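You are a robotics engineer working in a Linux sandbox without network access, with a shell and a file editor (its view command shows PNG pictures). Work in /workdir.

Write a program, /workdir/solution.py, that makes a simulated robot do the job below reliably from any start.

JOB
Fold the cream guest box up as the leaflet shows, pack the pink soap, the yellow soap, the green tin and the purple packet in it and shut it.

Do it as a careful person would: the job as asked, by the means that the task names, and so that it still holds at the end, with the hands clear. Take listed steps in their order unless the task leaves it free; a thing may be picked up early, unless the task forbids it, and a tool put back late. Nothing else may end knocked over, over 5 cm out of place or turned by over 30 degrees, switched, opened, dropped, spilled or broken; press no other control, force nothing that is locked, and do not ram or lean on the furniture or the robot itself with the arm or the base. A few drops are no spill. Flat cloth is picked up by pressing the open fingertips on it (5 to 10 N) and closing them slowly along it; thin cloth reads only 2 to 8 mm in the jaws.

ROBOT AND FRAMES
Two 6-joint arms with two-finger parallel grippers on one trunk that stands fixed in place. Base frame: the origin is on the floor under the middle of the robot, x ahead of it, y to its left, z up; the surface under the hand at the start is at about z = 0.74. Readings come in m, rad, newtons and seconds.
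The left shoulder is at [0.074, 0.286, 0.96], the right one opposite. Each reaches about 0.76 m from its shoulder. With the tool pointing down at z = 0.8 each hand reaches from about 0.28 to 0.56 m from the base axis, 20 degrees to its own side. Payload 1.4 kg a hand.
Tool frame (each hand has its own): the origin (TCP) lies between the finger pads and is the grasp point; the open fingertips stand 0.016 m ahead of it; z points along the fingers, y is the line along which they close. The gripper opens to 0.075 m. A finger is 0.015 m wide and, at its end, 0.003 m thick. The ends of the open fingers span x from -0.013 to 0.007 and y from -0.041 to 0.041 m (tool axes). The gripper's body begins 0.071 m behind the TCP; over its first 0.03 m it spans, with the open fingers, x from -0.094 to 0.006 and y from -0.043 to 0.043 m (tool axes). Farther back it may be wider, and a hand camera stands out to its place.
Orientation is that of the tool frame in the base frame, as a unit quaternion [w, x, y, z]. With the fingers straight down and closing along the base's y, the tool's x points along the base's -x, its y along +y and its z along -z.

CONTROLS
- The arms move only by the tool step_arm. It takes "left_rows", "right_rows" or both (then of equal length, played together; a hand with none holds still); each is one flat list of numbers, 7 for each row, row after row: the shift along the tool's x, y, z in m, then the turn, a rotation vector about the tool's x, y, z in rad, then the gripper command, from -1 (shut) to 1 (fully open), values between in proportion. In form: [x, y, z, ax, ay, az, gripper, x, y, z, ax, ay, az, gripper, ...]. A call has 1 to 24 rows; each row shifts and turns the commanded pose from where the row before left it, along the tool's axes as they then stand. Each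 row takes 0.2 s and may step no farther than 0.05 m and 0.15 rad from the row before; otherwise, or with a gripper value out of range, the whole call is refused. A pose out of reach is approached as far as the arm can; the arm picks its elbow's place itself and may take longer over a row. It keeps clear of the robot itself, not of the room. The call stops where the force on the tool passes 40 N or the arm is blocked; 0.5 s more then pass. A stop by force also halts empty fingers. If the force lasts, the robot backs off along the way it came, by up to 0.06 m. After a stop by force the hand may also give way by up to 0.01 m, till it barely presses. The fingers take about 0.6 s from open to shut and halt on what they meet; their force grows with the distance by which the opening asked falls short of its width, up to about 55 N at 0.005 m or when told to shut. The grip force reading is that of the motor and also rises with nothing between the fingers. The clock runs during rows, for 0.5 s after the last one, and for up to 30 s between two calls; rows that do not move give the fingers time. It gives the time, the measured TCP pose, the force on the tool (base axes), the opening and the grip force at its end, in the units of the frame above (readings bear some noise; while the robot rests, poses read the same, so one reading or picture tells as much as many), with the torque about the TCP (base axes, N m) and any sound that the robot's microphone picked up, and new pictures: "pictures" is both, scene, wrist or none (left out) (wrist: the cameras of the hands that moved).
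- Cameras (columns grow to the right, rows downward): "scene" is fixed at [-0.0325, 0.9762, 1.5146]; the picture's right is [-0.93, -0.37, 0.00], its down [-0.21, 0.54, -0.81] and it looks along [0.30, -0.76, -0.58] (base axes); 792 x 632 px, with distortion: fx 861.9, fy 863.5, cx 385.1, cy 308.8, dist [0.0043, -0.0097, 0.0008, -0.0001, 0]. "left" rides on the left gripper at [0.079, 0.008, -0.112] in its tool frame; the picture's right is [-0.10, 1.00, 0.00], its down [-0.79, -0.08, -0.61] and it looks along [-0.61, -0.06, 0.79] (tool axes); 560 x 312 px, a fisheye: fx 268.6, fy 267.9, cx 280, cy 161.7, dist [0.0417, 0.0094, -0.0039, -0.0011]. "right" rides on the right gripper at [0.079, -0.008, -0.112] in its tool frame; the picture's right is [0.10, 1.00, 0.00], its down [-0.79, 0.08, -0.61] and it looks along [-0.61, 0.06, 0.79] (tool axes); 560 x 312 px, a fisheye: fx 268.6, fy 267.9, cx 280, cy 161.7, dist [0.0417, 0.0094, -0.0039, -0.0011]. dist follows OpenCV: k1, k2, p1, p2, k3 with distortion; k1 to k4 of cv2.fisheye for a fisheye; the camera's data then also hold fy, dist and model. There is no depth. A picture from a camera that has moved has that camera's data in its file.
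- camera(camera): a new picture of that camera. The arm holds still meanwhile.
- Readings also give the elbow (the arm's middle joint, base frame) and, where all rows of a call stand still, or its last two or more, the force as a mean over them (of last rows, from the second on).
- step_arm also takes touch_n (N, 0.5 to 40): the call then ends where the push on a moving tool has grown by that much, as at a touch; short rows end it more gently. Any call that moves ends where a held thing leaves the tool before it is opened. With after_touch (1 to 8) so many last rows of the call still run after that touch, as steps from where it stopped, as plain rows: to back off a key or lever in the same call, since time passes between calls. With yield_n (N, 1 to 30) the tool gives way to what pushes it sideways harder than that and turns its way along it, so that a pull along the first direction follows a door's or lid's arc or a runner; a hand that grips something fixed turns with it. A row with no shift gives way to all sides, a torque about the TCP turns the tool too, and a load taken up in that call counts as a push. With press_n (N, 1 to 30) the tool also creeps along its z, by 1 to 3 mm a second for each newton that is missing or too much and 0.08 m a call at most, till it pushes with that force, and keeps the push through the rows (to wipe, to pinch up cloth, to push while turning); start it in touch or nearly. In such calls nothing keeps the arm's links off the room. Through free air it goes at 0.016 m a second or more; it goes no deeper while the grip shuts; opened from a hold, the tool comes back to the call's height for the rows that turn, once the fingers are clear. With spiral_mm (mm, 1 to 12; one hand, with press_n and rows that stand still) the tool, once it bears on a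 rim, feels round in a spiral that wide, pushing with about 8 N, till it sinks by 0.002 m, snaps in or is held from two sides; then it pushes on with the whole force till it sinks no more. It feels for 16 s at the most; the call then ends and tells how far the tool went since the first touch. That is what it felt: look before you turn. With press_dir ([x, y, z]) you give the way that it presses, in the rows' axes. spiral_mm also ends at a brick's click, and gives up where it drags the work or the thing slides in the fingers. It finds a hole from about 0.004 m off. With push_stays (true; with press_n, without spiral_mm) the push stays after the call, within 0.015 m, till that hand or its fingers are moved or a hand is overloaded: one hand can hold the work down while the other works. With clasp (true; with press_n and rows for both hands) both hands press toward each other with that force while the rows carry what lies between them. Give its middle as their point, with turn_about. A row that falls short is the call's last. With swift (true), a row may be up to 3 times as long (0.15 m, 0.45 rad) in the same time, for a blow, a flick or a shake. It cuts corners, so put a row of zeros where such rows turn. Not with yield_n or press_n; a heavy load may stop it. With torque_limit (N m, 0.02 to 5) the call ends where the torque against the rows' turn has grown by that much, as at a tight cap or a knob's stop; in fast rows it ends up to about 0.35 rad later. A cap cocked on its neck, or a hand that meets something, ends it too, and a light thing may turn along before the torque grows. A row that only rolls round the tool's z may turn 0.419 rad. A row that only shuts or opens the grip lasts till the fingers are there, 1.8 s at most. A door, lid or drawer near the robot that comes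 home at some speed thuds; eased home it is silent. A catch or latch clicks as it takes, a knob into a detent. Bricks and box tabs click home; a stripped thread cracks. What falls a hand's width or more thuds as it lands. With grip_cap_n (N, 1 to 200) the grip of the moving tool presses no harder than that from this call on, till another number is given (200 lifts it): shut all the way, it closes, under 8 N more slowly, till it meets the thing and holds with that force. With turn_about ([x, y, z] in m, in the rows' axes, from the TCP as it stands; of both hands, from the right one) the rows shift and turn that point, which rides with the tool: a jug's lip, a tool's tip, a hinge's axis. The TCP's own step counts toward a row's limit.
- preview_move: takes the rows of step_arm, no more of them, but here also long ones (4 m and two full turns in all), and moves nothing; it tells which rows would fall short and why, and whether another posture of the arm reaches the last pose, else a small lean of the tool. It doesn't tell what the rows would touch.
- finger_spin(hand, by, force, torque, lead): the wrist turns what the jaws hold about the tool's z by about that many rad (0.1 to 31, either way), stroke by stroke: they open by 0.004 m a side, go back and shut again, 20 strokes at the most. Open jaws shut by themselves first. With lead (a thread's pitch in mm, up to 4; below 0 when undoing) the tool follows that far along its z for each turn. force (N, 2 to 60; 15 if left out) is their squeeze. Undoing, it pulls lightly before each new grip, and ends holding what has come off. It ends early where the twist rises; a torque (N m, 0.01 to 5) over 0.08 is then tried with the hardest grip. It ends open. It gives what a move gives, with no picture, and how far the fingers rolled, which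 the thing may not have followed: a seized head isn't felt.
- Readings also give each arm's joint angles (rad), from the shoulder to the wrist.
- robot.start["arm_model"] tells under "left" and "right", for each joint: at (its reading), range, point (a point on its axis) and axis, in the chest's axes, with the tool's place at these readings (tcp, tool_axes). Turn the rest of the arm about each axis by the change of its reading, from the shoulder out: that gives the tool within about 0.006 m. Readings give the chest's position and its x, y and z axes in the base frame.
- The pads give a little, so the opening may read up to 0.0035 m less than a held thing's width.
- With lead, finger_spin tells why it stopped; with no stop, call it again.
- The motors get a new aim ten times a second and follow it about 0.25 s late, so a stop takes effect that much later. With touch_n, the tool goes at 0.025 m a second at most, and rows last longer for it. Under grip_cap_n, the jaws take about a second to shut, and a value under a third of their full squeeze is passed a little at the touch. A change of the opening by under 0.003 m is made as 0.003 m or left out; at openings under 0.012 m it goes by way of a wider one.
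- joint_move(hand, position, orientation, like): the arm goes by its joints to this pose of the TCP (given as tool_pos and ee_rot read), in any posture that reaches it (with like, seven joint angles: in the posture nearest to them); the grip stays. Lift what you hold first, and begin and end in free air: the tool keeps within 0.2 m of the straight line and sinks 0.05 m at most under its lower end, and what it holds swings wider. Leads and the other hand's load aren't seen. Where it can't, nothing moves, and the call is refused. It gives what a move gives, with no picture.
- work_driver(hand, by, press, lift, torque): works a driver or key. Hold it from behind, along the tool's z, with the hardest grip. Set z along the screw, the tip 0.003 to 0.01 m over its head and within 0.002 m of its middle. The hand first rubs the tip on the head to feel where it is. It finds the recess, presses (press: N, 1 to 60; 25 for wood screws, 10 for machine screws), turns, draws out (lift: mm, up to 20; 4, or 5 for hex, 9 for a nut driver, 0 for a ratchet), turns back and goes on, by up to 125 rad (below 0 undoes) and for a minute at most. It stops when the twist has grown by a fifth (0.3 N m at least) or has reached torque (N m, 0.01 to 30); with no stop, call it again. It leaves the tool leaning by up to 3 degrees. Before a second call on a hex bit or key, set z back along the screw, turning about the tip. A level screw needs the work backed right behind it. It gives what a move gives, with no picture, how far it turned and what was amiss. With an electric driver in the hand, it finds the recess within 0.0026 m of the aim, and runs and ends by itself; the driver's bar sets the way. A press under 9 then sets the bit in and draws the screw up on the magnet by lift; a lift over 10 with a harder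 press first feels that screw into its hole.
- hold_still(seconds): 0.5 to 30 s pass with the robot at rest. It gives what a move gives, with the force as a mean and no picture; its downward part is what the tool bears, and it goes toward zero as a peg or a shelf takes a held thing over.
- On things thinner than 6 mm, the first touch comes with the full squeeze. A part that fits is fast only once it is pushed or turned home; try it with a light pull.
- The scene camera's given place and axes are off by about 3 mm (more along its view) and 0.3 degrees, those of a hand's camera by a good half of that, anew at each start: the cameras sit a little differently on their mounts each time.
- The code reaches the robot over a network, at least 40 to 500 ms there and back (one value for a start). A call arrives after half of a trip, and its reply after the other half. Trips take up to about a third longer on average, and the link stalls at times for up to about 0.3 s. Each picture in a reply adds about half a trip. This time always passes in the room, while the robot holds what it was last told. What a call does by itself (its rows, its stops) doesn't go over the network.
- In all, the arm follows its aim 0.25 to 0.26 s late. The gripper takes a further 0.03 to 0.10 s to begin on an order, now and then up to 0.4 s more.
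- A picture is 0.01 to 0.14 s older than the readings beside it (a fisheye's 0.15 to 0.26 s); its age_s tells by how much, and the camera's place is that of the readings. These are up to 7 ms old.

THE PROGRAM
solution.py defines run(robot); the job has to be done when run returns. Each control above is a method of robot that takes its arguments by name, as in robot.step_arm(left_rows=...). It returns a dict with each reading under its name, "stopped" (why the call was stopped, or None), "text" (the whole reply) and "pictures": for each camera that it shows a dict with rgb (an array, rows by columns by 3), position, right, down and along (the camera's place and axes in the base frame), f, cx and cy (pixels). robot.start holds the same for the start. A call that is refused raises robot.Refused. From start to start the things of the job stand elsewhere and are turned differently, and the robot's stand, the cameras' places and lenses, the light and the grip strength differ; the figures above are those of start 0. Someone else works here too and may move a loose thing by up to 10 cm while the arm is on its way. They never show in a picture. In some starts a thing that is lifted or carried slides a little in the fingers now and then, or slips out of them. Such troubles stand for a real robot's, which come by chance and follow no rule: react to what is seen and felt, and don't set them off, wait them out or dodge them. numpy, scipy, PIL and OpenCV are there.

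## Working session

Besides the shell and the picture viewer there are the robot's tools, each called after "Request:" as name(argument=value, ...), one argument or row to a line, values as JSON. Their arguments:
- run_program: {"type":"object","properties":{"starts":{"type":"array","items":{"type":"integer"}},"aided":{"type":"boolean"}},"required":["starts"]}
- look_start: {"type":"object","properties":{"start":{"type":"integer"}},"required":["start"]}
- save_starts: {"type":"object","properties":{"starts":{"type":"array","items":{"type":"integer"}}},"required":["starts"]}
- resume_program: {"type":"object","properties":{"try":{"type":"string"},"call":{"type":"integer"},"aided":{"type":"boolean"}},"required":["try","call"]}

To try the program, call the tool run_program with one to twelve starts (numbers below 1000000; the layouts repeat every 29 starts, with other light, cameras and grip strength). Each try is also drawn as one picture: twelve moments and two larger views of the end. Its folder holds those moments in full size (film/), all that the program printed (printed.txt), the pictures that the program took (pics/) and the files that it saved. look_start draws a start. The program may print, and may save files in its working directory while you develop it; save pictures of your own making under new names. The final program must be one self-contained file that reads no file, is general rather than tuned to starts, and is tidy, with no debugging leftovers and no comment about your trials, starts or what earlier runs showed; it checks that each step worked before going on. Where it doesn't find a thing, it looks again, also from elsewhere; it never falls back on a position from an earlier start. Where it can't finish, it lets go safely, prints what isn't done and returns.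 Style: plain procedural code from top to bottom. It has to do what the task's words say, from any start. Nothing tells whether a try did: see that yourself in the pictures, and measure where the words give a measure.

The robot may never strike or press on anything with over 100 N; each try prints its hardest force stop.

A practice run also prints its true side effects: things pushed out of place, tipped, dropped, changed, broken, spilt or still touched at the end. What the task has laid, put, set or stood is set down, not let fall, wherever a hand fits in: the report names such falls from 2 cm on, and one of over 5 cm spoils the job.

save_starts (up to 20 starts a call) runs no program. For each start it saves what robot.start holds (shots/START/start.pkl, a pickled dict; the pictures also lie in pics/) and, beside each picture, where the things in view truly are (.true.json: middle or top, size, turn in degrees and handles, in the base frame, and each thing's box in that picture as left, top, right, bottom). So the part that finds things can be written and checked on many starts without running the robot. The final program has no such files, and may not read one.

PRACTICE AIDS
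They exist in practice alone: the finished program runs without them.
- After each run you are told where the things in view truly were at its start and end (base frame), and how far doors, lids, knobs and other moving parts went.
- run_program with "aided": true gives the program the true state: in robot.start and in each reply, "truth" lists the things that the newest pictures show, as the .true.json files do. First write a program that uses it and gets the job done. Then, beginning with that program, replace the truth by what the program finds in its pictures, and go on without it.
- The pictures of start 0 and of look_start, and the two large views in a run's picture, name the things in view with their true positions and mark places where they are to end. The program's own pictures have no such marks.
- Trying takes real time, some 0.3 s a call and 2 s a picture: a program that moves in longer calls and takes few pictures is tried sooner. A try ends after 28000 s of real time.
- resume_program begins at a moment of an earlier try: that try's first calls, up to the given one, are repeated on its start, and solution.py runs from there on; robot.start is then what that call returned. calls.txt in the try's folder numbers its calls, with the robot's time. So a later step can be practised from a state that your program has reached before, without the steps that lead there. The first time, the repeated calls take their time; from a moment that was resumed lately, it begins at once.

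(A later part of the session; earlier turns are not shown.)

```bash
cd /workdir && cat src/60_flaps.py src/65_place.py
```

```text
# ---------------------------------------------------------------------------------- creasing flaps

# Folded card springs back by about two fifths, so a fold that has to stay upright is first bent far
# beyond. Each stage: fold, share of the free lean (inward below 0), opening, force, its dip.
SIDE_STAGES = [(136, -1, 10, 8.5, 50), (137, -0.4, 18, 8.5, 54), (138, 1, 24, 9, 60), (138, 1, 24, 9, 60),
               (141, 1, 24, 11, 68), (145, 1, 24, 14, 72)]
WING_STAGES = [(145, -1, 10, 9, 55), (154, -0.4, 18, 8, 66), (158, 0, 22, 7, 72), (158, 0, 22, 7, 72)]


def flap_of(name, hinge, outward, heading, length):
    """A panel whose hinge lies on the table, and the heading with which the left hand works on it."""
    direction = np.r_[cos_sin(outward), 0]
    return SimpleNamespace(name=name, hinge=np.r_[hinge, 0], outward=outward, direction=direction, heading=heading,
                           length=length, outer_finger=np.sign(attitude(heading)[:, 1] @ direction))


def side_flap(sign, heading=-90):
    return flap_of(SIDE[sign] + ' side', (86.5 * sign, 0), 90 - 90 * sign, heading, 39.3)


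def wing_flap(sign):
    return flap_of(SIDE[sign] + ' lid wing', (82.1 * sign, 178), 90 - 90 * sign, 90, 31.2)


FRONT_FLAP = flap_of('wall top', (-15, -105.6), -90, 0, 45.4)
LID_FLAP = flap_of('lid flap', (0, 228.7), 90, 0, 30.3)


def beside(flap, outward, height=CARD):
    return flap.hinge + outward * flap.direction + [0, 0, height]


def on_flap(flap, fold, radius, off=0):
    """A point of the folded flap, or off its outer face."""
    return beside(flap, *(radius * cos_sin(fold) + off * cos_sin(fold - 90) + [0, HALF]))


def leaning(flap, lean):
    return attitude(flap.heading, lean, flap.outward)


def free_lean(flap, p, wanted, pose):
    """As much of the wanted lean, outward or (below 0) inward, as the left arm can make at p."""
    if can_hold('left', p, leaning(flap, wanted), pose):
        return wanted
    lean = 0
    for share in (1 / 2, 1 / 4, 1 / 8, 1 / 16):
        if can_hold('left', p, leaning(flap, lean + share * wanted), pose):
            lean += share * wanted
    return lean


def look_at_flap(flap, low, high, viewpoint=0):
    """See how far a flap is folded, from one of two places."""
    earlier = []
    if flap.name == 'left lid wing':    # the table's edge runs beside it, so see it against the lid as well
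        go_to_viewpoint('left', beside(flap, (5, -10)[viewpoint % 2], 95), attitude(20))
        earlier.append(take_view('left'))
    go_to_viewpoint('left', beside(flap, (15, -20)[viewpoint % 2], 95), leaning(flap, 0))
    look('left', any_fold(flap.name, low, high), earlier=earlier)


def pin(hand, p, R, force):
    """Hold the box down with the shut fingers."""
    arms[hand].finger = 0
    rise(hand, 70)
    travel(hand, np.add(p, [0, 0, 65]), R, 0)
    move(hand, to(np.add(p, [0, 0, 10])), speed=25)
    move(hand, to(p), to(push=(0, 0, -3)), to(push=(0, 0, -force)), speed=5)
    arms[hand].pinning = p, R, force


def unpin(hand):
    """Fingertips that have dug into the card may cling to it: work them free, and see that the box stays."""
    def edges_in_place():
        in_sight, found = refine_box([take_view(hand)], box.pose, box.folds, {}, (5, 3, 2))[2:]
        return found / (in_sight + 1)

    arms[hand].pinning = None
    before, height = edges_in_place(), aimed_tip(hand)[0][2]
    move(hand, to(gap=14, push=(0, 0, -3)), WAIT, WAIT, WAIT)
    rise(hand, height + 14)
    for _ in range(3):
        move(hand, to(gap=0), WAIT, WAIT, to(gap=16), WAIT, WAIT)
        rise(hand, height + 34)
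        if edges_in_place() > 0.6 * before:
            break
    rise(hand, height + 67)


def pinch_up(flap):
    """Lift a flat flap a little: press one fingertip behind its hinge, squeeze its edge with the other, roll."""
    def level(gap, roll=0):
        return leaning(flap, np.degrees(2.3 / gap) + roll)

    def pressing(force):
        return -1.2 * flap.direction - [0, 0, force]

    arms['left'].finger = -flap.outer_finger
    gap, spot = flap.length + 4.5, beside(flap, -4.5)
    roll = free_lean(flap, spot, -34, box.pose)
    travel('left', beside(flap, -9.5, 62), level(gap + 10), gap + 10)
    move('left', to(beside(flap, -9.5, 11)), speed=25)
    move('left', to(beside(flap, -9.5)), to(push=(0, 0, -4)), WAIT, to(beside(flap, -6.5), level(gap + 4), gap + 4),
         to(spot, level(gap), gap, pressing(4)), WAIT, WAIT, to(push=pressing(26)), WAIT, speed=4)
    move('left', to(gap=gap - 4), WAIT, WAIT)
    move('left', to(R=level(gap, roll - 3), push=pressing(24)), turn=4)
    move('left', to(R=level(gap, roll + 17)))
    move('left', to(gap=gap + 8), WAIT, to(push=NO_PUSH), to(beside(flap, -4.5, 30)))


def felt_weight(hand):
    """The upward force on a hand."""
    return job.reading[hand + '_wrist_force'][2]


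def feel_table(hand, spot):
    """Lower a fingertip onto the table; tell at what height it meets it."""
    for height in np.arange(1.5, -7, -2):
        move(hand, to(np.r_[spot[:2], height]), WAIT, speed=4)
        if felt_weight(hand) > 3.5:
            break
    return measured_tip(hand)[2] + 0.12 * max(0, felt_weight(hand))


def scoop(hand, flap, fold, lean, R, berth=8):
    """Slip the outer finger under a flap's raised edge and grip its faces; tell how far from the hinge."""
    def under(clear, height):
        return beside(flap, edge[0] + (height - edge[1]) * np.tan(np.radians(lean)) + clear, table + height)

    def shut(lifted):
        outward, height = flap.length * cos_sin(lifted) - bite * cos_sin(90 - lean)
        return to(beside(flap, outward, table + HALF + height), gap=0)

    arms[hand].finger = flap.outer_finger
    edge = flap.length * cos_sin(fold) + HALF * cos_sin(fold - 90) + [0, HALF]
    bite = np.clip((edge[1] - 1) / cos_sin(lean)[0], 4, 14)
    low, table = max(1, edge[1] - bite * cos_sin(lean)[0]), 0
    touching = 3 + max(8, bite / np.tan(np.radians(max(32, fold + lean))))
    travel(hand, under(berth, edge[1] + 30), R, berth + max(18, touching + 6))
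    move(hand, to(under(berth, low + 8)), speed=20)
    if low < 6 and from_box(under(berth + 2, 0), box.pose)[0] > room.near_edge:
        table = feel_table(hand, under(berth + 2, 0))
    for height in low + np.array([1.5, 3, 4.5]):
        move(hand, to(under(berth, height)), WAIT, speed=5)
        lag = np.clip(table + height - measured_tip(hand)[2], -4, 2)
        move(hand, to(under(-3, height) + [0, 0, lag]), WAIT, speed=5)
        if felt_weight(hand) < 6:
            break
    lag = np.clip(table + low - measured_tip(hand)[2], -5, 0)
    move(hand, to(aimed_tip(hand)[0] - lag * R[:, 2]), WAIT)
    move(hand, to(gap=touching), WAIT, shut((2 * fold + 90 - lean) / 3), WAIT, shut(90 - lean), WAIT, WAIT)
    check_grip(hand, flap.name)
    return flap.length - bite


def check_grip(hand, name):
    if not 0.6 < read_gap(hand) < 9:
        raise InterruptedError(f'the {name} is not between the fingers')


def turn_up(flap, berth):
    """Take a slightly raised flap by its faces and turn it past upright."""
    def held(fold, force=0):
        return to(on_flap(flap, fold, radius), leaning(flap, 90 - fold), 0, (0, 0, -force))

    arms['left'].finger = flap.outer_finger
    lean = free_lean(flap, beside(flap, flap.length + 14, 25), 36, box.pose)
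    beyond = -free_lean(flap, beside(flap, -15, 25), -20, box.pose)
    radius = scoop('left', flap, box.folds[flap.name], lean, leaning(flap, lean), berth)
    move('left', *[held(fold, fold / 150) for fold in np.linspace(90 - lean, 90 + beyond, 9)[1:]], WAIT)
    move('left', held(90 + 0.6 * beyond), held(90 + 0.3 * beyond), held(90), to(beside(flap, 27, radius), gap=36),
         WAIT, to(beside(flap, 27, 58)))


def stand_up(flap):
    """Raise a flap, in steps, till it stays about half way up."""
    if box.folds[flap.name] > 38:
        return
    least = 12      # from this fold on, a finger gets under the edge
    most, mishaps = 0 if box.folds[flap.name] == 0 else 34, 0
    for _ in range(16):
        look_at_flap(flap, 0, most, mishaps)
        fold = box.folds[flap.name]
        if min(fold, most) > 38:
            return
        check_pin()
        if fold < least:
            carefully('left', pinch_up, flap)
            least, most = 12, 34
        elif carefully('left', turn_up, flap, (9, 12, 17)[mishaps % 3]):
            most = 72
        else:
            least, most, mishaps = min(least + 8, 28), 56, mishaps + 1
    raise RuntimeError(f'the {flap.name} did not come up')


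def grip_upright(flap):
    """Grip a standing flap from above, so that it ends upright."""
    fold, radius = box.folds[flap.name], flap.length - 13
    arms['left'].finger = 0
    if fold < 65:
        lean = free_lean(flap, beside(flap, flap.length + 5, 45), 65 - fold, box.pose)
        radius = scoop('left', flap, fold, lean, leaning(flap, lean))
        move('left', to(on_flap(flap, 90, radius), leaning(flap, 0)))
        arms['left'].finger = 0
    else:
        overhang = flap.length * cos_sin(fold)[0]
        travel('left', beside(flap, overhang / 2, 62), leaning(flap, 0), abs(overhang) + 26)
        move('left', WAIT, to(beside(flap, overhang / 2, radius)), to(on_flap(flap, 90, radius), gap=8), WAIT,
             to(gap=0), WAIT, WAIT, WAIT, speed=12)
    check_grip('left', flap.name)


def overbend(flap, stages, seconds):
    """Roll a standing flap inward in the grip, press it on down with the outer finger and let the crease set."""
    def stage(fold, share, gap, force, dip):
        along, down = force * cos_sin(dip)
        return to(on_flap(flap, fold, radius, HALF), leaning(flap, share * (inward if share < 0 else outward)), gap,
                  -along * flap.direction - [0, 0, down])

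    grip_upright(flap)
    radius = min(flap.length - 7.5, measured_tip('left')[2] - HALF)
    arms['left'].finger = flap.outer_finger
    inward = -free_lean(flap, beside(flap, -15, 22), -35, box.pose)
    outward = free_lean(flap, beside(flap, -25, 15), 16, box.pose)
    move('left', *[stage(90 + s * inward, -s, 0, 3, 35 + s * inward) for s in np.linspace(0, 1, 4)], WAIT)
    move('left', stage(90 + inward, -1, 0, 6.5, inward + 4), *[stage(*row) for row in stages[:-2]])
    if np.linalg.norm(measured_tip('left') - flap.hinge) < 0.45 * radius:
        raise InterruptedError(f'the finger slipped down the {flap.name}')
    move('left', *[stage(*row) for row in stages[-2:]], WAIT)
    hold_still(seconds)
    move('left', stage(135, stages[-1][1], 24, 4, 58), stage(115, 0, 24, 1.5, 40), stage(93, 0, 24, 0, 0),
         to(beside(flap, 11, radius)), to(beside(flap, 11, 60)))


def ease_back(flap):
    """Bend a flap that stays too far in a little outward again."""
    radius = flap.length - 14
    grip_upright(flap)
    move('left', to(on_flap(flap, 76, radius), leaning(flap, free_lean(flap, beside(flap, 6, radius), 14, box.pose))),
         WAIT, WAIT, to(on_flap(flap, 88, radius), leaning(flap, 0)), to(gap=24), WAIT, to(beside(flap, 0, 60)))


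def set_upright(flap, span, stages, seconds):
    """Crease a standing flap till it stays upright by itself."""
    def seen_upright(viewpoint, leeway):
        look_at_flap(flap, 10, 120 if tries else 76, viewpoint)
        return span[0] - leeway / 2 <= box.folds[flap.name] <= span[1] + leeway

    creased = mishaps = 0
    for tries in range(8):
        if seen_upright(mishaps, tries) and seen_upright(mishaps + 1, tries + 8):
            return
        fold = box.folds[flap.name]
        check_pin()
        top, share, gap, force, dip = stages[-1]
        harder = (top + 3 * creased, share, gap, force * (1 + 0.12 * creased), dip)
        if fold > span[1]:
            mishaps += not carefully('left', ease_back, flap)
        elif fold < 30:
            stand_up(flap)
        elif carefully('left', overbend, flap, stages[:-1] + [harder], seconds):
            creased += 1
        else:
            mishaps += 1
    raise RuntimeError(f'the {flap.name} does not stay upright')


# ---------------------------------------------------------------------------------- placing the blank

CELL = 4
CELL_X, CELL_Y = np.arange(100, 800, CELL), np.arange(-480, 600, CELL)
CELLS = np.array([[(x, y, 0) for y in CELL_Y] for x in CELL_X])
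EASIEST_PLACE = np.array([370.0, 145, 0])   # where both arms reach all folds best
RIM_POINTS = SAMPLES.point[RIM][::3]


def survey_table():
    """Map the table's near edge and the outlines of all that lies or stands round the blank."""
    busy, seen = np.zeros((2, *CELLS.shape[:2]), bool)
    for hand, y in (('left', 230), ('right', -110)):
        for x, lean in ((290, 8), (370, -32)):
            travel_over(hand, (x, y, 190), attitude(0, lean, 0), 0)
            view = take_view(hand)
            index = pixel_index(view, project(view, CELLS))
            hidden = cv2.dilate(view['hidden'].astype(np.uint8), np.ones((11, 11)))[index] > 0
            covered = ~hidden & (np.linalg.norm(CELLS - view['p'], axis=-1) < 620)
            busy |= covered & (cv2.dilate(view['edges'].max(0), np.ones((3, 3)))[index] > 0.72)
            seen |= covered
        step_aside(hand)
    card = cv2.dilate((panel_at(into_box(CELLS, box.pose)) >= 0).astype(np.uint8), np.ones((7, 7))) > 0
    _, labels, stats, _ = cv2.connectedComponentsWithStats((busy & ~card).astype(np.uint8))
    busy = (labels > 0) & (stats[labels, cv2.CC_STAT_AREA] > 25)
    strip = (CELL_Y > 0) & (CELL_Y < 420)
    line = busy[:, strip].sum(1) > 0.6 * (seen & ~card)[:, strip].sum(1) + 3
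    room.near_edge = CELL_X[line & (CELL_X < box.pose[0] - 60)].max(initial=150)
    busy[CELL_X < room.near_edge + 14] = False
    room.clearance = CELL * cv2.distanceTransform((~busy).astype(np.uint8), cv2.DIST_L2, 5)
    behind = busy & (CELLS[..., 0] > box.pose[0] + 100) & (CELLS[..., 1] > 60)
    room.far_side = minimum_filter1d(np.where(behind, CELLS[..., 0], CELL_X[-1]).min(0), 17)


def crowding(pose, wanted, raised=0):
    """By how much the blank at this pose, but for a raised side, is nearer to other things than wanted."""
    cells = (from_box(RIM_POINTS[RIM_POINTS[:, 0] * raised < 114], pose) - CELLS[0, 0])[:, :2] / CELL
    short = np.maximum(wanted - map_coordinates(room.clearance, cells.T, order=1, mode='nearest'), 0)
    return short.max() + 5 * short.mean()


def poses_between(start, goal, count):
    """Poses on the way from start to goal; the blank's middle goes straight."""
    for s in np.linspace(0, 1, count):
        yaw = start[2] + s * wrapped(goal[2] - start[2])
        origin = (1 - s) * from_box(MIDDLE, start) + s * from_box(MIDDLE, goal) - rot_z(yaw) @ MIDDLE
        yield np.r_[origin[:2], yaw]


def choose_work_place():
    def cost(pose):
        overhang = max(0, room.near_edge + 88 - pose[0])
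        return np.linalg.norm(pose - EASIEST_PLACE) + 5 * (overhang + crowding(pose, 28))

    room.work_place = min((EASIEST_PLACE + [x, y, 0] for x in range(-20, 46, 5) for y in range(0, 51, 5)), key=cost)


def choose_first_side():
    """The side to raise first, and where the flat blank has to lie for that; it can only be shifted."""
    options = []
    for x in np.r_[box.pose[0], 330:541:15]:
        for y in np.r_[box.pose[1], 90:331:20]:
            pose = np.array([x, y, box.pose[2]])
            shift = np.linalg.norm(pose - box.pose)
            flat = [crowding(step, 14) for step in poses_between(box.pose, pose, 5)][1:]
            for sign in SIDE:
                raised = [crowding(step, 14, sign) for step in poses_between(pose, room.work_place, 13)]
                overhang = max(0, room.near_edge + 10 - from_box((126 * sign, 0, 0), pose)[0])
                cost = (3 * max(flat + raised) + crowding(pose, 28) + overhang + 6 * (shift > 0) + 0.02 * shift
                        + 0.03 * np.linalg.norm((pose - room.work_place)[:2]))
                options += [(cost + 2 * (heading > 0), pose, side_flap(sign, heading)) for heading in (-90, 90)]
    best = np.inf, None, None
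    for cost, pose, flap in sorted(options, key=lambda option: option[0]):
        if cost >= best[0]:
            break
        arms['left'].finger = -flap.outer_finger
        if can_hold('left', beside(flap, 15, 95), leaning(flap, 0), pose):
            cost += 4 * (38 + free_lean(flap, beside(flap, -4.5), -38, pose))
            arms['left'].finger = flap.outer_finger
            cost += 26 - free_lean(flap, beside(flap, flap.length + 14, 25), 26, pose)
            best = min(best, (cost, pose, flap), key=lambda option: option[0])
    if best[1] is None:
        raise RuntimeError('neither side of the blank is within reach')
    return best[1:]


def drag(hand, goal):
    """Shift the box under the fingertips that pin it, which hold on the card better than the table does."""
    p, start = aimed_tip(hand)[0], measured_tip(hand)
    shift = np.r_[(goal - box.pose)[:2], 0] @ rot_z(box.pose[2])
    move(hand, to(push=2.5 * unit(shift) - [0, 0, 8]), to(p + shift), WAIT, speed=12)
    catch_up(hand, 5)
    box.pose = np.r_[from_box(measured_tip(hand) - start, box.pose)[:2], box.pose[2]]
    move(hand, to(p, push=(0, 0, -6)))
    unpin(hand)


def drag_blank(goal):
    spot = from_box(MIDDLE, box.pose)
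    away = np.r_[(spot - arms['left'].chain['points'][0])[:2], 0]
    distance = np.linalg.norm(away)
    spot -= np.clip(distance - 480, 0, 60) * unit(away)
    bearing = np.degrees(np.arctan2(away[1], away[0])) - box.pose[2]
    lean = np.clip((distance - 380) / 5, 0, 22)
    pin('left', into_box(spot, box.pose) + [0, 0, CARD], attitude(bearing, lean, bearing + 180), 8)
    drag('left', goal)


def slide_by_side(sign, goal):
    """Carry the box toward a pose by one of its raised sides, as far as the wrist turns."""
    def reachable(heading):
        flap = side_flap(sign, heading)
        p, R = beside(flap, 0, 40), leaning(flap, 0)
        q = best_posture('left', p, R, 0, box.pose)[0]
        for count, pose in enumerate(way):
            q, margin = posture('left', p, R, 0, q, pose)
            if margin < 0.1:
                return count
        return len(way)

    def carried(pose, lift):
        return to(into_box(from_box(p, pose), box.pose) + [0, 0, lift], rot_z(pose[2] - box.pose[2]) @ R)

    arms['left'].finger = 0
    way = list(poses_between(box.pose, goal, 5 + int(abs(wrapped(goal[2] - box.pose[2])) / 10)))
    flap = side_flap(sign, max((-90, 90), key=reachable))
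    way = way[:reachable(flap.heading)]
    if not way:
        raise InterruptedError('out of reach')
    grip_upright(flap)
    p, R = aimed_tip('left')
    move('left', *[carried(pose, 7) for pose in way], WAIT, speed=20, turn=5)
    catch_up('left', 3)
    box.pose = way[-1]
    move('left', to(aimed_tip('left')[0] - [0, 0, 5]), WAIT, to(gap=56 if box.folds[flap.name] < 75 else 24),
         WAIT, WAIT, WAIT, to(beside(flap, 6, 62)))


def off_place():
    x, y, yaw = box.pose - room.work_place
    return np.linalg.norm([x, y, 2.5 * wrapped(yaw)])


def bring_to_work_place(near_enough):
    """Once a side stands, put the box (back) where both arms reach it."""
    def awkwardness(sign):
        flap = side_flap(sign)
        handy = any(can_hold('left', beside(flap, 0, 26), attitude(heading), box.pose) for heading in (-90, 90))
        return not handy, box.folds[flap.name] < 36, from_box(flap.hinge, box.pose)[0]

    for _ in range(6):
        if off_place() < near_enough:
            return
        step_aside('right')
        raised = [sign for sign in SIDE if box.folds[SIDE[sign] + ' side'] > 20]
        sign = min(raised, key=awkwardness)
        carefully('left', slide_by_side, sign, room.work_place)
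        rise('left', 95)
        look('left', any_fold(SIDE[sign] + ' side', 22, 110))
        near_enough += 4
    raise RuntimeError('the box could not be brought within reach of both arms')


def check_pin():
    """If the box has slid while a hand held it down, put it back and pin it anew."""
    for hand in HANDS:
        details = arms[hand].pinning
        if details and (off_place() > 50 or np.linalg.norm((measured_tip(hand) - details[0])[:2]) > 18):
            unpin(hand)
            bring_to_work_place(25)
            pin(hand, *details)


def free_hands():
    for hand in HANDS:
        if arms[hand].pinning:
            unpin(hand)


def hold_down(hand, p, R, force, near_enough):
    """Have the box pinned like this at the work place."""
    if not arms[hand].pinning or arms[hand].pinning[0] != p:
        free_hands()
        bring_to_work_place(near_enough)
        pin(hand, p, R, force)


def watch_box():
    """Put the right hand where it is out of the left one's way and its camera looks along the sides."""
    travel_over('right', room.work_place + [-20, -240, 110], attitude(85, 45, -95), 0)


def place_blank():
    """Find the blank, calibrate on it and shift it to where a side can be raised; return that side."""
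    find_blank()
    calibrate(4)
    survey_table()
    choose_work_place()
    goal, flap = choose_first_side()
    for _ in range(3):
        if np.linalg.norm((goal - box.pose)[:2]) < 16:
            break
        carefully('left', drag_blank, goal)
        rise('left', 130)
        look('left')
        goal, flap = choose_first_side()
    calibrate(10)
    return flap
```

```bash
cd /workdir && cat src/20_move.py src/85_shut.py
```

```text
# ---------------------------------------------------------------------------------- moving

FINGERTIP = np.array([2.0, 0, 16])
NO_PUSH = (0, 0, 0)
WAIT = {}


def to(p=None, R=None, gap=None, push=None):
    """A waypoint in the box frame: fingertip, attitude, opening, force to exert. What is left out stays."""
    values = dict(p=p, R=R, gap=gap, push=push)
    return {name: np.array(value, float) for name, value in values.items() if value is not None}


def take_reading(reply):
    job.reading = reply
    job.clicks += reply['text'].partition('heard:')[2].count('click')


def hold_still(seconds):
    take_reading(job.robot.hold_still(seconds=seconds))


def read_pose(hand):
    w, x, y, z = job.reading[hand + '_ee_rot']
    return 1e3 * np.array(job.reading[hand + '_tool_pos']) - TABLE, Rotation.from_quat([x, y, z, w]).as_matrix()


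def read_gap(hand):
    return 1e3 * job.reading[hand + '_gripper_width']


def link_angles(hand, p, R):
    """The angles of the links while the motors read this tool pose."""
    near = np.array(job.reading[hand + '_joint angles'])[JOINTS]
    return inverse(arms[hand].nominal, p, R, near)[0] + arms[hand].give


def sag(chain, q):
    """How far the arm's own weight turns each link beyond its motor."""
    _, R, points, axes = forward(chain, q)
    centres = np.array([(points[1] + points[2]) / 2, (points[2] + points[3]) / 2, points[3], points[4],
                        points[5] + 30 * R[:, 2]])
    lever = np.array([LINK_WEIGHT[max(j - 1, 0):] @ (centres[max(j - 1, 0):] - points[j]) for j in range(6)])
    return FLEX * (lever[:, 0] * axes[:, 1] - lever[:, 1] * axes[:, 0])


def set_up(robot):
    job.robot, job.reading, job.clicks = robot, robot.start, 0
    box.pose, box.folds = np.zeros(3), dict.fromkeys(PANELS, 0.0)
    room.scene_camera, room.things, room.far_side = {}, {}, np.full(len(CELL_Y), CELL_X[-1])
    room.shelf_margin = 22
    for hand, arm in arms.items():
        arm.nominal = arm.chain = nominal_chain(robot.start, hand)
        arm.errors, arm.give, arm.heading = np.zeros(17), np.zeros(6), np.zeros(6)
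        p, R = arm.command = read_pose(hand)
        arm.give = sag(arm.nominal, link_angles(hand, p, R))
        arm.q = link_angles(hand, p, R)
        arm.gap, arm.push, arm.finger, arm.pinning = read_gap(hand), np.zeros(3), 0, None
        arm.squeeze = arm.astray = False
        camera = camera_of(robot.start['pictures'][hand])
        arm.mount = R.T @ (camera['p'] - p), R.T @ camera['R']


def from_box(points, pose):
    return np.asarray(points) @ rot_z(pose[2]).T + [pose[0], pose[1], 0]


def into_box(points, pose):
    return (np.asarray(points) - [pose[0], pose[1], 0]) @ rot_z(pose[2])


def guided_point(hand, gap):
    """The point that waypoints lead: between the fingertips, or the tip of finger -1 or 1."""
    return FINGERTIP + [0, arms[hand].finger * gap / 2, 0]


def tip_at(hand, q, gap):
    p, R = forward(arms[hand].chain, q)[:2]
    return into_box(p + R @ guided_point(hand, gap), box.pose), rot_z(-box.pose[2]) @ R


def aimed_tip(hand):
    return tip_at(hand, arms[hand].q, arms[hand].gap)


def measured_tip(hand):
    return tip_at(hand, link_angles(hand, *read_pose(hand)), read_gap(hand))[0]


def posture(hand, p, R, gap, near, pose):
    """Joint angles and their margin for a waypoint, with the box at this pose."""
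    R = rot_z(pose[2]) @ R
    return inverse(arms[hand].chain, from_box(p, pose) - R @ guided_point(hand, gap), R, near)


def best_posture(hand, p, R, gap, pose):
    tries = [posture(hand, p, R, gap, MID_POSTURE + [0, 0, 0, 0, 0, roll], pose) for roll in (-1.2, 1.2)]
    return max(tries, key=lambda found: found[1])


def can_hold(hand, p, R, pose):
    """Whether the arm reaches a waypoint with ease, clear of its shelf and of what stands behind the box."""
    arm = arms[hand]
    q, margin = best_posture(hand, p, R, 30, pose)
    if margin < 0.1:
        return False
    as_read, truly = (np.vstack(arm_parts(chain, q, 30)[:-1]) for chain in (arm.nominal, arm.chain))
    return (shelf_clearance(as_read) > room.shelf_margin and shelf_clearance(truly) > 6
            and (truly @ [1, 0, -0.5, 1] < np.interp(truly[:, 1], CELL_Y, room.far_side)).all())


def grip_value(hand):
    return -1.0 if arms[hand].squeeze else float(np.clip(arms[hand].gap / 37.5 - 1, -1, 1))


def motor_row(hand, p, R, gap, push):
    """What to tell the motors so that the soft arm reaches a waypoint and pushes as asked."""
    arm = arms[hand]
    q, margin = posture(hand, p, R, gap, arm.q, box.pose)
    if margin < -0.2:
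        raise InterruptedError('out of reach')
    arm.heading = np.clip(arm.heading + (q - arm.q) / 0.004, -1, 1)
    arm.q, arm.gap, arm.push = q, float(gap), push
    _, _, points, axes = forward(arm.chain, q)
    torque = np.cross(axes, from_box(p, box.pose) - points) @ (rot_z(box.pose[2]) @ push)
    arm.give = sag(arm.nominal, q) - FLEX * torque - PLAY * arm.heading
    motors = q - arm.give + torque / STIFFNESS + LAG * arm.heading
    aim = forward(arm.nominal, np.clip(motors, *(arm.nominal['limits'] + [0.07, -0.07]).T))
    return aim[0], aim[1], grip_value(hand)


def rows_needed(start, end, speed, turn):
    change = (end['push'] - start['push']) @ start['R']
    angle = np.degrees(np.linalg.norm(rotation_vector(start['R'].T @ end['R'])))
    return int(np.ceil(max(1, np.linalg.norm(end['p'] - start['p']) / speed,
                           angle / turn + 0.6 * np.linalg.norm(change[:2]),
                           np.linalg.norm(change / [2.5, 2.5, 6]))))


def plan_rows(paths, speed, turn):
    now = {hand: to(*aimed_tip(hand), arms[hand].gap, arms[hand].push) for hand in paths}
    rows = {hand: [] for hand in paths}
    for k in range(max(map(len, paths.values()))):
        goal = {hand: {**now[hand], **path[min(k, len(path) - 1)]} for hand, path in paths.items()}
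        count = max(rows_needed(now[hand], goal[hand], speed, turn) for hand in paths)
        for hand in paths:
            start, end = now[hand], goal[hand]
            twist = rotation_vector(start['R'].T @ end['R'])
            for s in np.arange(1, count + 1) / count:
                p, gap, push = (start[name] * (1 - s) + end[name] * s for name in ('p', 'gap', 'push'))
                rows[hand].append(motor_row(hand, p, start['R'] @ rotation(twist * s), gap, push))
        now = goal
    return list(zip(*rows.values()))


def play_rows(hands, rows, options):
    """Send one call's worth of rows and return how many of them are done."""
    numbers = {hand + '_rows': [] for hand in hands}
    sources, done = [], 0
    while len(sources) < 24 and done < len(rows):
        steps = []
        for hand, (p, R, _) in zip(hands, rows[done]):
            p0, R0 = arms[hand].command
            steps.append(np.r_[R0.T @ (p - p0), rotation_vector(R0.T @ R)])
        excess = max(1, *[max(np.linalg.norm(s[:3]) / 49, np.linalg.norm(s[3:]) / 0.149) for s in steps])
        for hand, step, row in zip(hands, np.array(steps) / excess, rows[done]):
            p0, R0 = arms[hand].command
            arms[hand].command = p0 + R0 @ step[:3], R0 @ rotation(step[3:])
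            numbers[hand + '_rows'] += [*map(float, step[:3] / 1e3), *map(float, step[3:]), row[2]]
        sources.append(done)
        done += excess == 1
    take_reading(job.robot.step_arm(**numbers, **options))
    text = job.reading['text']
    for hand in hands:
        arms[hand].astray |= f'{hand} hand out of reach' in text
    if "would meet the robot's body" in text:
        room.shelf_margin = min(room.shelf_margin + 6, 34)
    stop = job.reading['stopped']
    if stop and 'left the tool' in text:    # as card does all the time, while it folds
        if 'stopped in row ' in text:
            done = max(1, sources[int(text.split('stopped in row ')[1].split()[0]) - 1])
        take_up_after_stop({hand: row[:2] for hand, row in zip(hands, rows[min(done, len(rows) - 1)])})
    elif stop:
        take_up_after_stop({hand: read_pose(hand) for hand in hands})
        raise InterruptedError(stop.split(';')[0])
    return done


def set_command(hand, pose):
    """Tell the robot outright which pose the motors are to aim at; tell whether it took the order."""
    x, y, z, w = Rotation.from_matrix(pose[1]).as_quat()
    try:
        take_reading(job.robot.joint_move(hand=hand, position=((pose[0] + TABLE) / 1e3).tolist(),
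                                          orientation=[w, x, y, z], like=list(job.reading[hand + '_joint angles'])))
    except job.robot.Refused:
        arms[hand].astray = True
        return False
    arms[hand].astray = bool(job.reading['stopped'])
    arms[hand].command = read_pose(hand) if arms[hand].astray else pose
    return not arms[hand].astray


def take_up_after_stop(moving):
    """A stop makes both hands slack: give the resting one its command again, and the moving ones these poses."""
    poses = {**{hand: arms[hand].command for hand in HANDS if hand not in moving}, **moving}
    for _ in range(3):
        for hand in HANDS:
            arms[hand].command = read_pose(hand)
        if all([set_command(hand, pose) for hand, pose in poses.items()]):
            return


def start_afresh(hand):
    """Plan from where the hand really is."""
    arm = arms[hand]
    arm.q, arm.gap, arm.push = link_angles(hand, *read_pose(hand)), read_gap(hand), np.zeros(3)


def move_together(paths, speed=36, turn=7.5, **options):
    """Lead hands through their waypoints, by speed and turn a row. A stop raises InterruptedError."""
    try:
        rows = plan_rows(paths, speed, turn)
        while rows:
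            rows = rows[play_rows(list(paths), rows, options):]
    except InterruptedError:
        for hand in paths:
            start_afresh(hand)
        raise


def move(hand, *path, **options):
    move_together({hand: path}, **options)


def rise(hand, height):
    x, y, z = aimed_tip(hand)[0]
    if z < height - 1:
        move(hand, to(push=NO_PUSH), to([x, y, height]))


def catch_up(hand, tolerance):
    """Friction leaves the hand short of its aim: lead it on, level, till it is there."""
    goal = aimed_tip(hand)[0]
    for _ in range(3):
        missing = (goal - measured_tip(hand)) * [1, 1, 0]
        if np.linalg.norm(missing) < tolerance:
            return
        move(hand, to(aimed_tip(hand)[0] + missing), WAIT, speed=10)


def travel(hand, p, R, gap):
    """Go straight to a waypoint in free air, rolling the wrist the way that its range allows."""
    drift = abs(link_angles(hand, *read_pose(hand)) - arms[hand].q).max()
    if (arms[hand].astray or drift > 0.025) and set_command(hand, read_pose(hand)):
        start_afresh(hand)
    start, q_start = aimed_tip(hand)[0], arms[hand].q
    q_end = best_posture(hand, p, R, gap, box.pose)[0]
    between = [to(start * (1 - s) + np.array(p) * s, tip_at(hand, q_start * (1 - s) + q_end * s, gap)[1], gap)
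               for s in (0.25, 0.5, 0.75)]
    move(hand, *between, to(p, R, gap))
    if arms[hand].astray:
        set_command(hand, arms[hand].command)


def let_go(hand):
    """Stop pushing, open a little and draw the fingers back along their length."""
    arms[hand].finger, arms[hand].squeeze = 0, False
    for _ in range(3):
        p, R = aimed_tip(hand)
        try:
            return move(hand, to(push=NO_PUSH), to(gap=min(75, read_gap(hand) + 14)), WAIT, WAIT, to(p - 50 * R[:, 2]),
                        speed=12, grip_cap_n=200)
        except InterruptedError as reason:
            print(f'the {hand} hand is caught: {reason}')


def carefully(hand, step, *details):
    """Carry out a step; if the hand is stopped on the way, take it back so that the step can be tried again."""
    try:
        step(*details)
    except InterruptedError as reason:
        print(f'{step.__name__} was stopped: {reason}')
        let_go(hand)
        return False
    return True


# ---------------------------------------------------------------------------------- shutting

TUCK_TOTAL = 155    # of back wall and lid: the flap's edge then hangs just over the front wall
LOWERED_LID = {'back wall': 90.0, 'lid': 68.5, 'lid flap': 54.0}
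SHUT_LID = {'back wall': 87.0, 'lid': 96.0, 'lid flap': 84.0}
RELEASED_LID = {'back wall': 52.0, 'lid': 50.0, 'lid flap': 50.0}


def pushing_lid(wall, total, force, extra=NO_PUSH):
    """The left fingertip on the lid's back, or the finger against its top edge while it leans back."""
    p = on_lid(wall, total, 65, -HALF)
    p[1] = max(p[1], on_lid(wall, total, 124.5)[1]) + 1
    return to(p, attitude(0, min(25, 27 - 0.6 * (total - TUCK_TOTAL)), 90), 74, lid_push(total, force) + extra)


def lower_lid():
    """Push the lid over from behind, while the right hand backs the box up at its front wall."""
    def pushed(total):
        share = min(1, (total - start) / 45)
        force = share if total - lid < 90 else 2.6
        return pushing_lid(min(90, total - lid - 4 * share), total, force, (0, 0, -0.3 * force))

    lid, start = box.folds['lid'], min(lid_total(), 130)
    arms['right'].finger = 0
    rise('right', 75)
    travel('right', (0, -95, 60), from_front(38), 0)
    move('right', to((0, -78, 32)), WAIT, to((0, -69, 32)), WAIT, speed=10)
    arms['left'].finger = -LID_FLAP.outer_finger
    first = pushed(start)
    top = on_lid(start - lid, start, 150)[2] + 20
    rise('left', top)
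    travel('left', (0, first['p'][1] + 50, top), first['R'], 74)
    move('left', to(first['p'] + [0, 40, 0]))
    move('left', first, speed=12)
    way = [pushed(total) for total in np.linspace(start, 137, 11)[1:]]
    backing = [to(push=-point['push'] * [0, 1, 0]) for point in way]
    move_together({'left': way + [WAIT], 'right': backing + [WAIT]}, speed=10)
    move_together({'left': [pushing_lid(90, TUCK_TOTAL, 2.6), WAIT], 'right': [to(push=(0, 1, 0)), WAIT]}, speed=6)
    if measured_tip('left')[2] > 79:
        raise InterruptedError('a wing does not go in')
    box.folds.update(LOWERED_LID)
    move('right', to(push=NO_PUSH), to((0, -125, 45)))


def tuck_flap():
    """Bend the springy flap in with the right fingertips, and lower it behind the front wall with the lid."""
    def bending(total, fold, force, off=0):
        along, out = (np.r_[0, cos_sin(total + fold - turn)] for turn in (0, 90))
        p = on_lid(wall, total, 123.1) + 22 * along + (HALF + off) * out
        return to(p + [0, -2, -0.6], from_front(17, 8), 0, (0, force, 0))

    def together(sink, total, fold, force):
        backing = pushing_lid(90, TUCK_TOTAL + sink, 2.6, (0, -0.75 * force, -0.1 * force))
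        move_together({'left': [backing, WAIT], 'right': [bending(total, fold, force), WAIT]}, speed=5)
        if measured_tip('right')[1] > -36:
            raise InterruptedError('the fingers slid off the lid flap')

    look_from('right', *FRONT_VIEW, lid_states((85, 91), (54, 84)), any_fold('lid flap', 20, 100))
    move('left', pushing_lid(90, TUCK_TOTAL, 2.6), WAIT, speed=6)
    wall, start, fold = np.clip(box.folds['back wall'], 86, 91), lid_total(), box.folds['lid flap']
    if not 150 < start < 166:
        raise InterruptedError('the lid is not where its flap can be tucked in')
    travel('right', bending(start, fold, 0, 35)['p'], from_front(17, 8), 0)
    move('right', bending(start, fold, 0, 8), WAIT, speed=15)
    move('right', bending(start, fold, 0), WAIT, speed=4)
    together(0, (start + 165) / 2, (fold + 104) / 2, 2)
    for force in (4.5, 5.5, 6):
        for sink, total in ((0, 164), (7, 167), (13, 171)):
            together(sink, total, 104, force)
        together(20, 171, 104, force / 2)
        if measured_tip('left')[2] < 53.5 and measured_tip('right')[2] < 50:
            break
    else:
        raise InterruptedError('the lid flap does not go in')
    move_together({'left': [pushing_lid(90, TUCK_TOTAL + 20, 2.6), WAIT],
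                   'right': [to(push=NO_PUSH), to(aimed_tip('right')[0] + [0, -7, 20]), to((0, -95, 70))]}, speed=10)


def reach_onto_lid():
    arms['left'].finger = -LID_FLAP.outer_finger
    touching = pushing_lid(90, min(lid_total(), 170), 0)
    rise('left', 110)
    travel('left', touching['p'] + [0, 0, 40], touching['R'], 74)
    move('left', touching, speed=8)


def press_lid_home():
    move('left', pushing_lid(90, 183, 7), WAIT, speed=5)
    if measured_tip('left')[2] > 44:
        raise InterruptedError('the lid does not go down')
    hold_still(15)
    box.folds.update(SHUT_LID)


def release_lid():
    move_together({'left': [to(push=NO_PUSH)], 'right': [to(push=NO_PUSH), to((0, -110, 70))]}, speed=12)
    move('left', to((0, max(135, measured_tip('left')[1]), 160)), speed=15)
    hold_still(4)


def shut_lid():
    states = [{**state, 'lid flap': flap} for state in lid_states((42, 63), (14, 70)) + lid_states((82, 90), (60, 99))
              for flap, totals in ((50.0, (0, 170)), (87.0, (163, 190))) if totals[0] < sum(state.values()) < totals[1]]
    for _ in range(3):
        if off_place() > 70:
            bring_to_work_place(30)
        try:
            if lid_total() > 162 and box.folds['lid flap'] > 72:    # the flap is behind the front wall
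                reach_onto_lid()
            else:
                lower_lid()
                tuck_flap()
            press_lid_home()
            pressed_home = True
        except (InterruptedError, RuntimeError) as reason:
            print(f'shutting was stopped: {reason}')
            box.folds.update(RELEASED_LID)
            pressed_home = False
        release_lid()
        look_from('right', *FRONT_VIEW, states)
        if pressed_home and lid_total() > 174:
            return
    raise RuntimeError('the lid does not stay shut')
```

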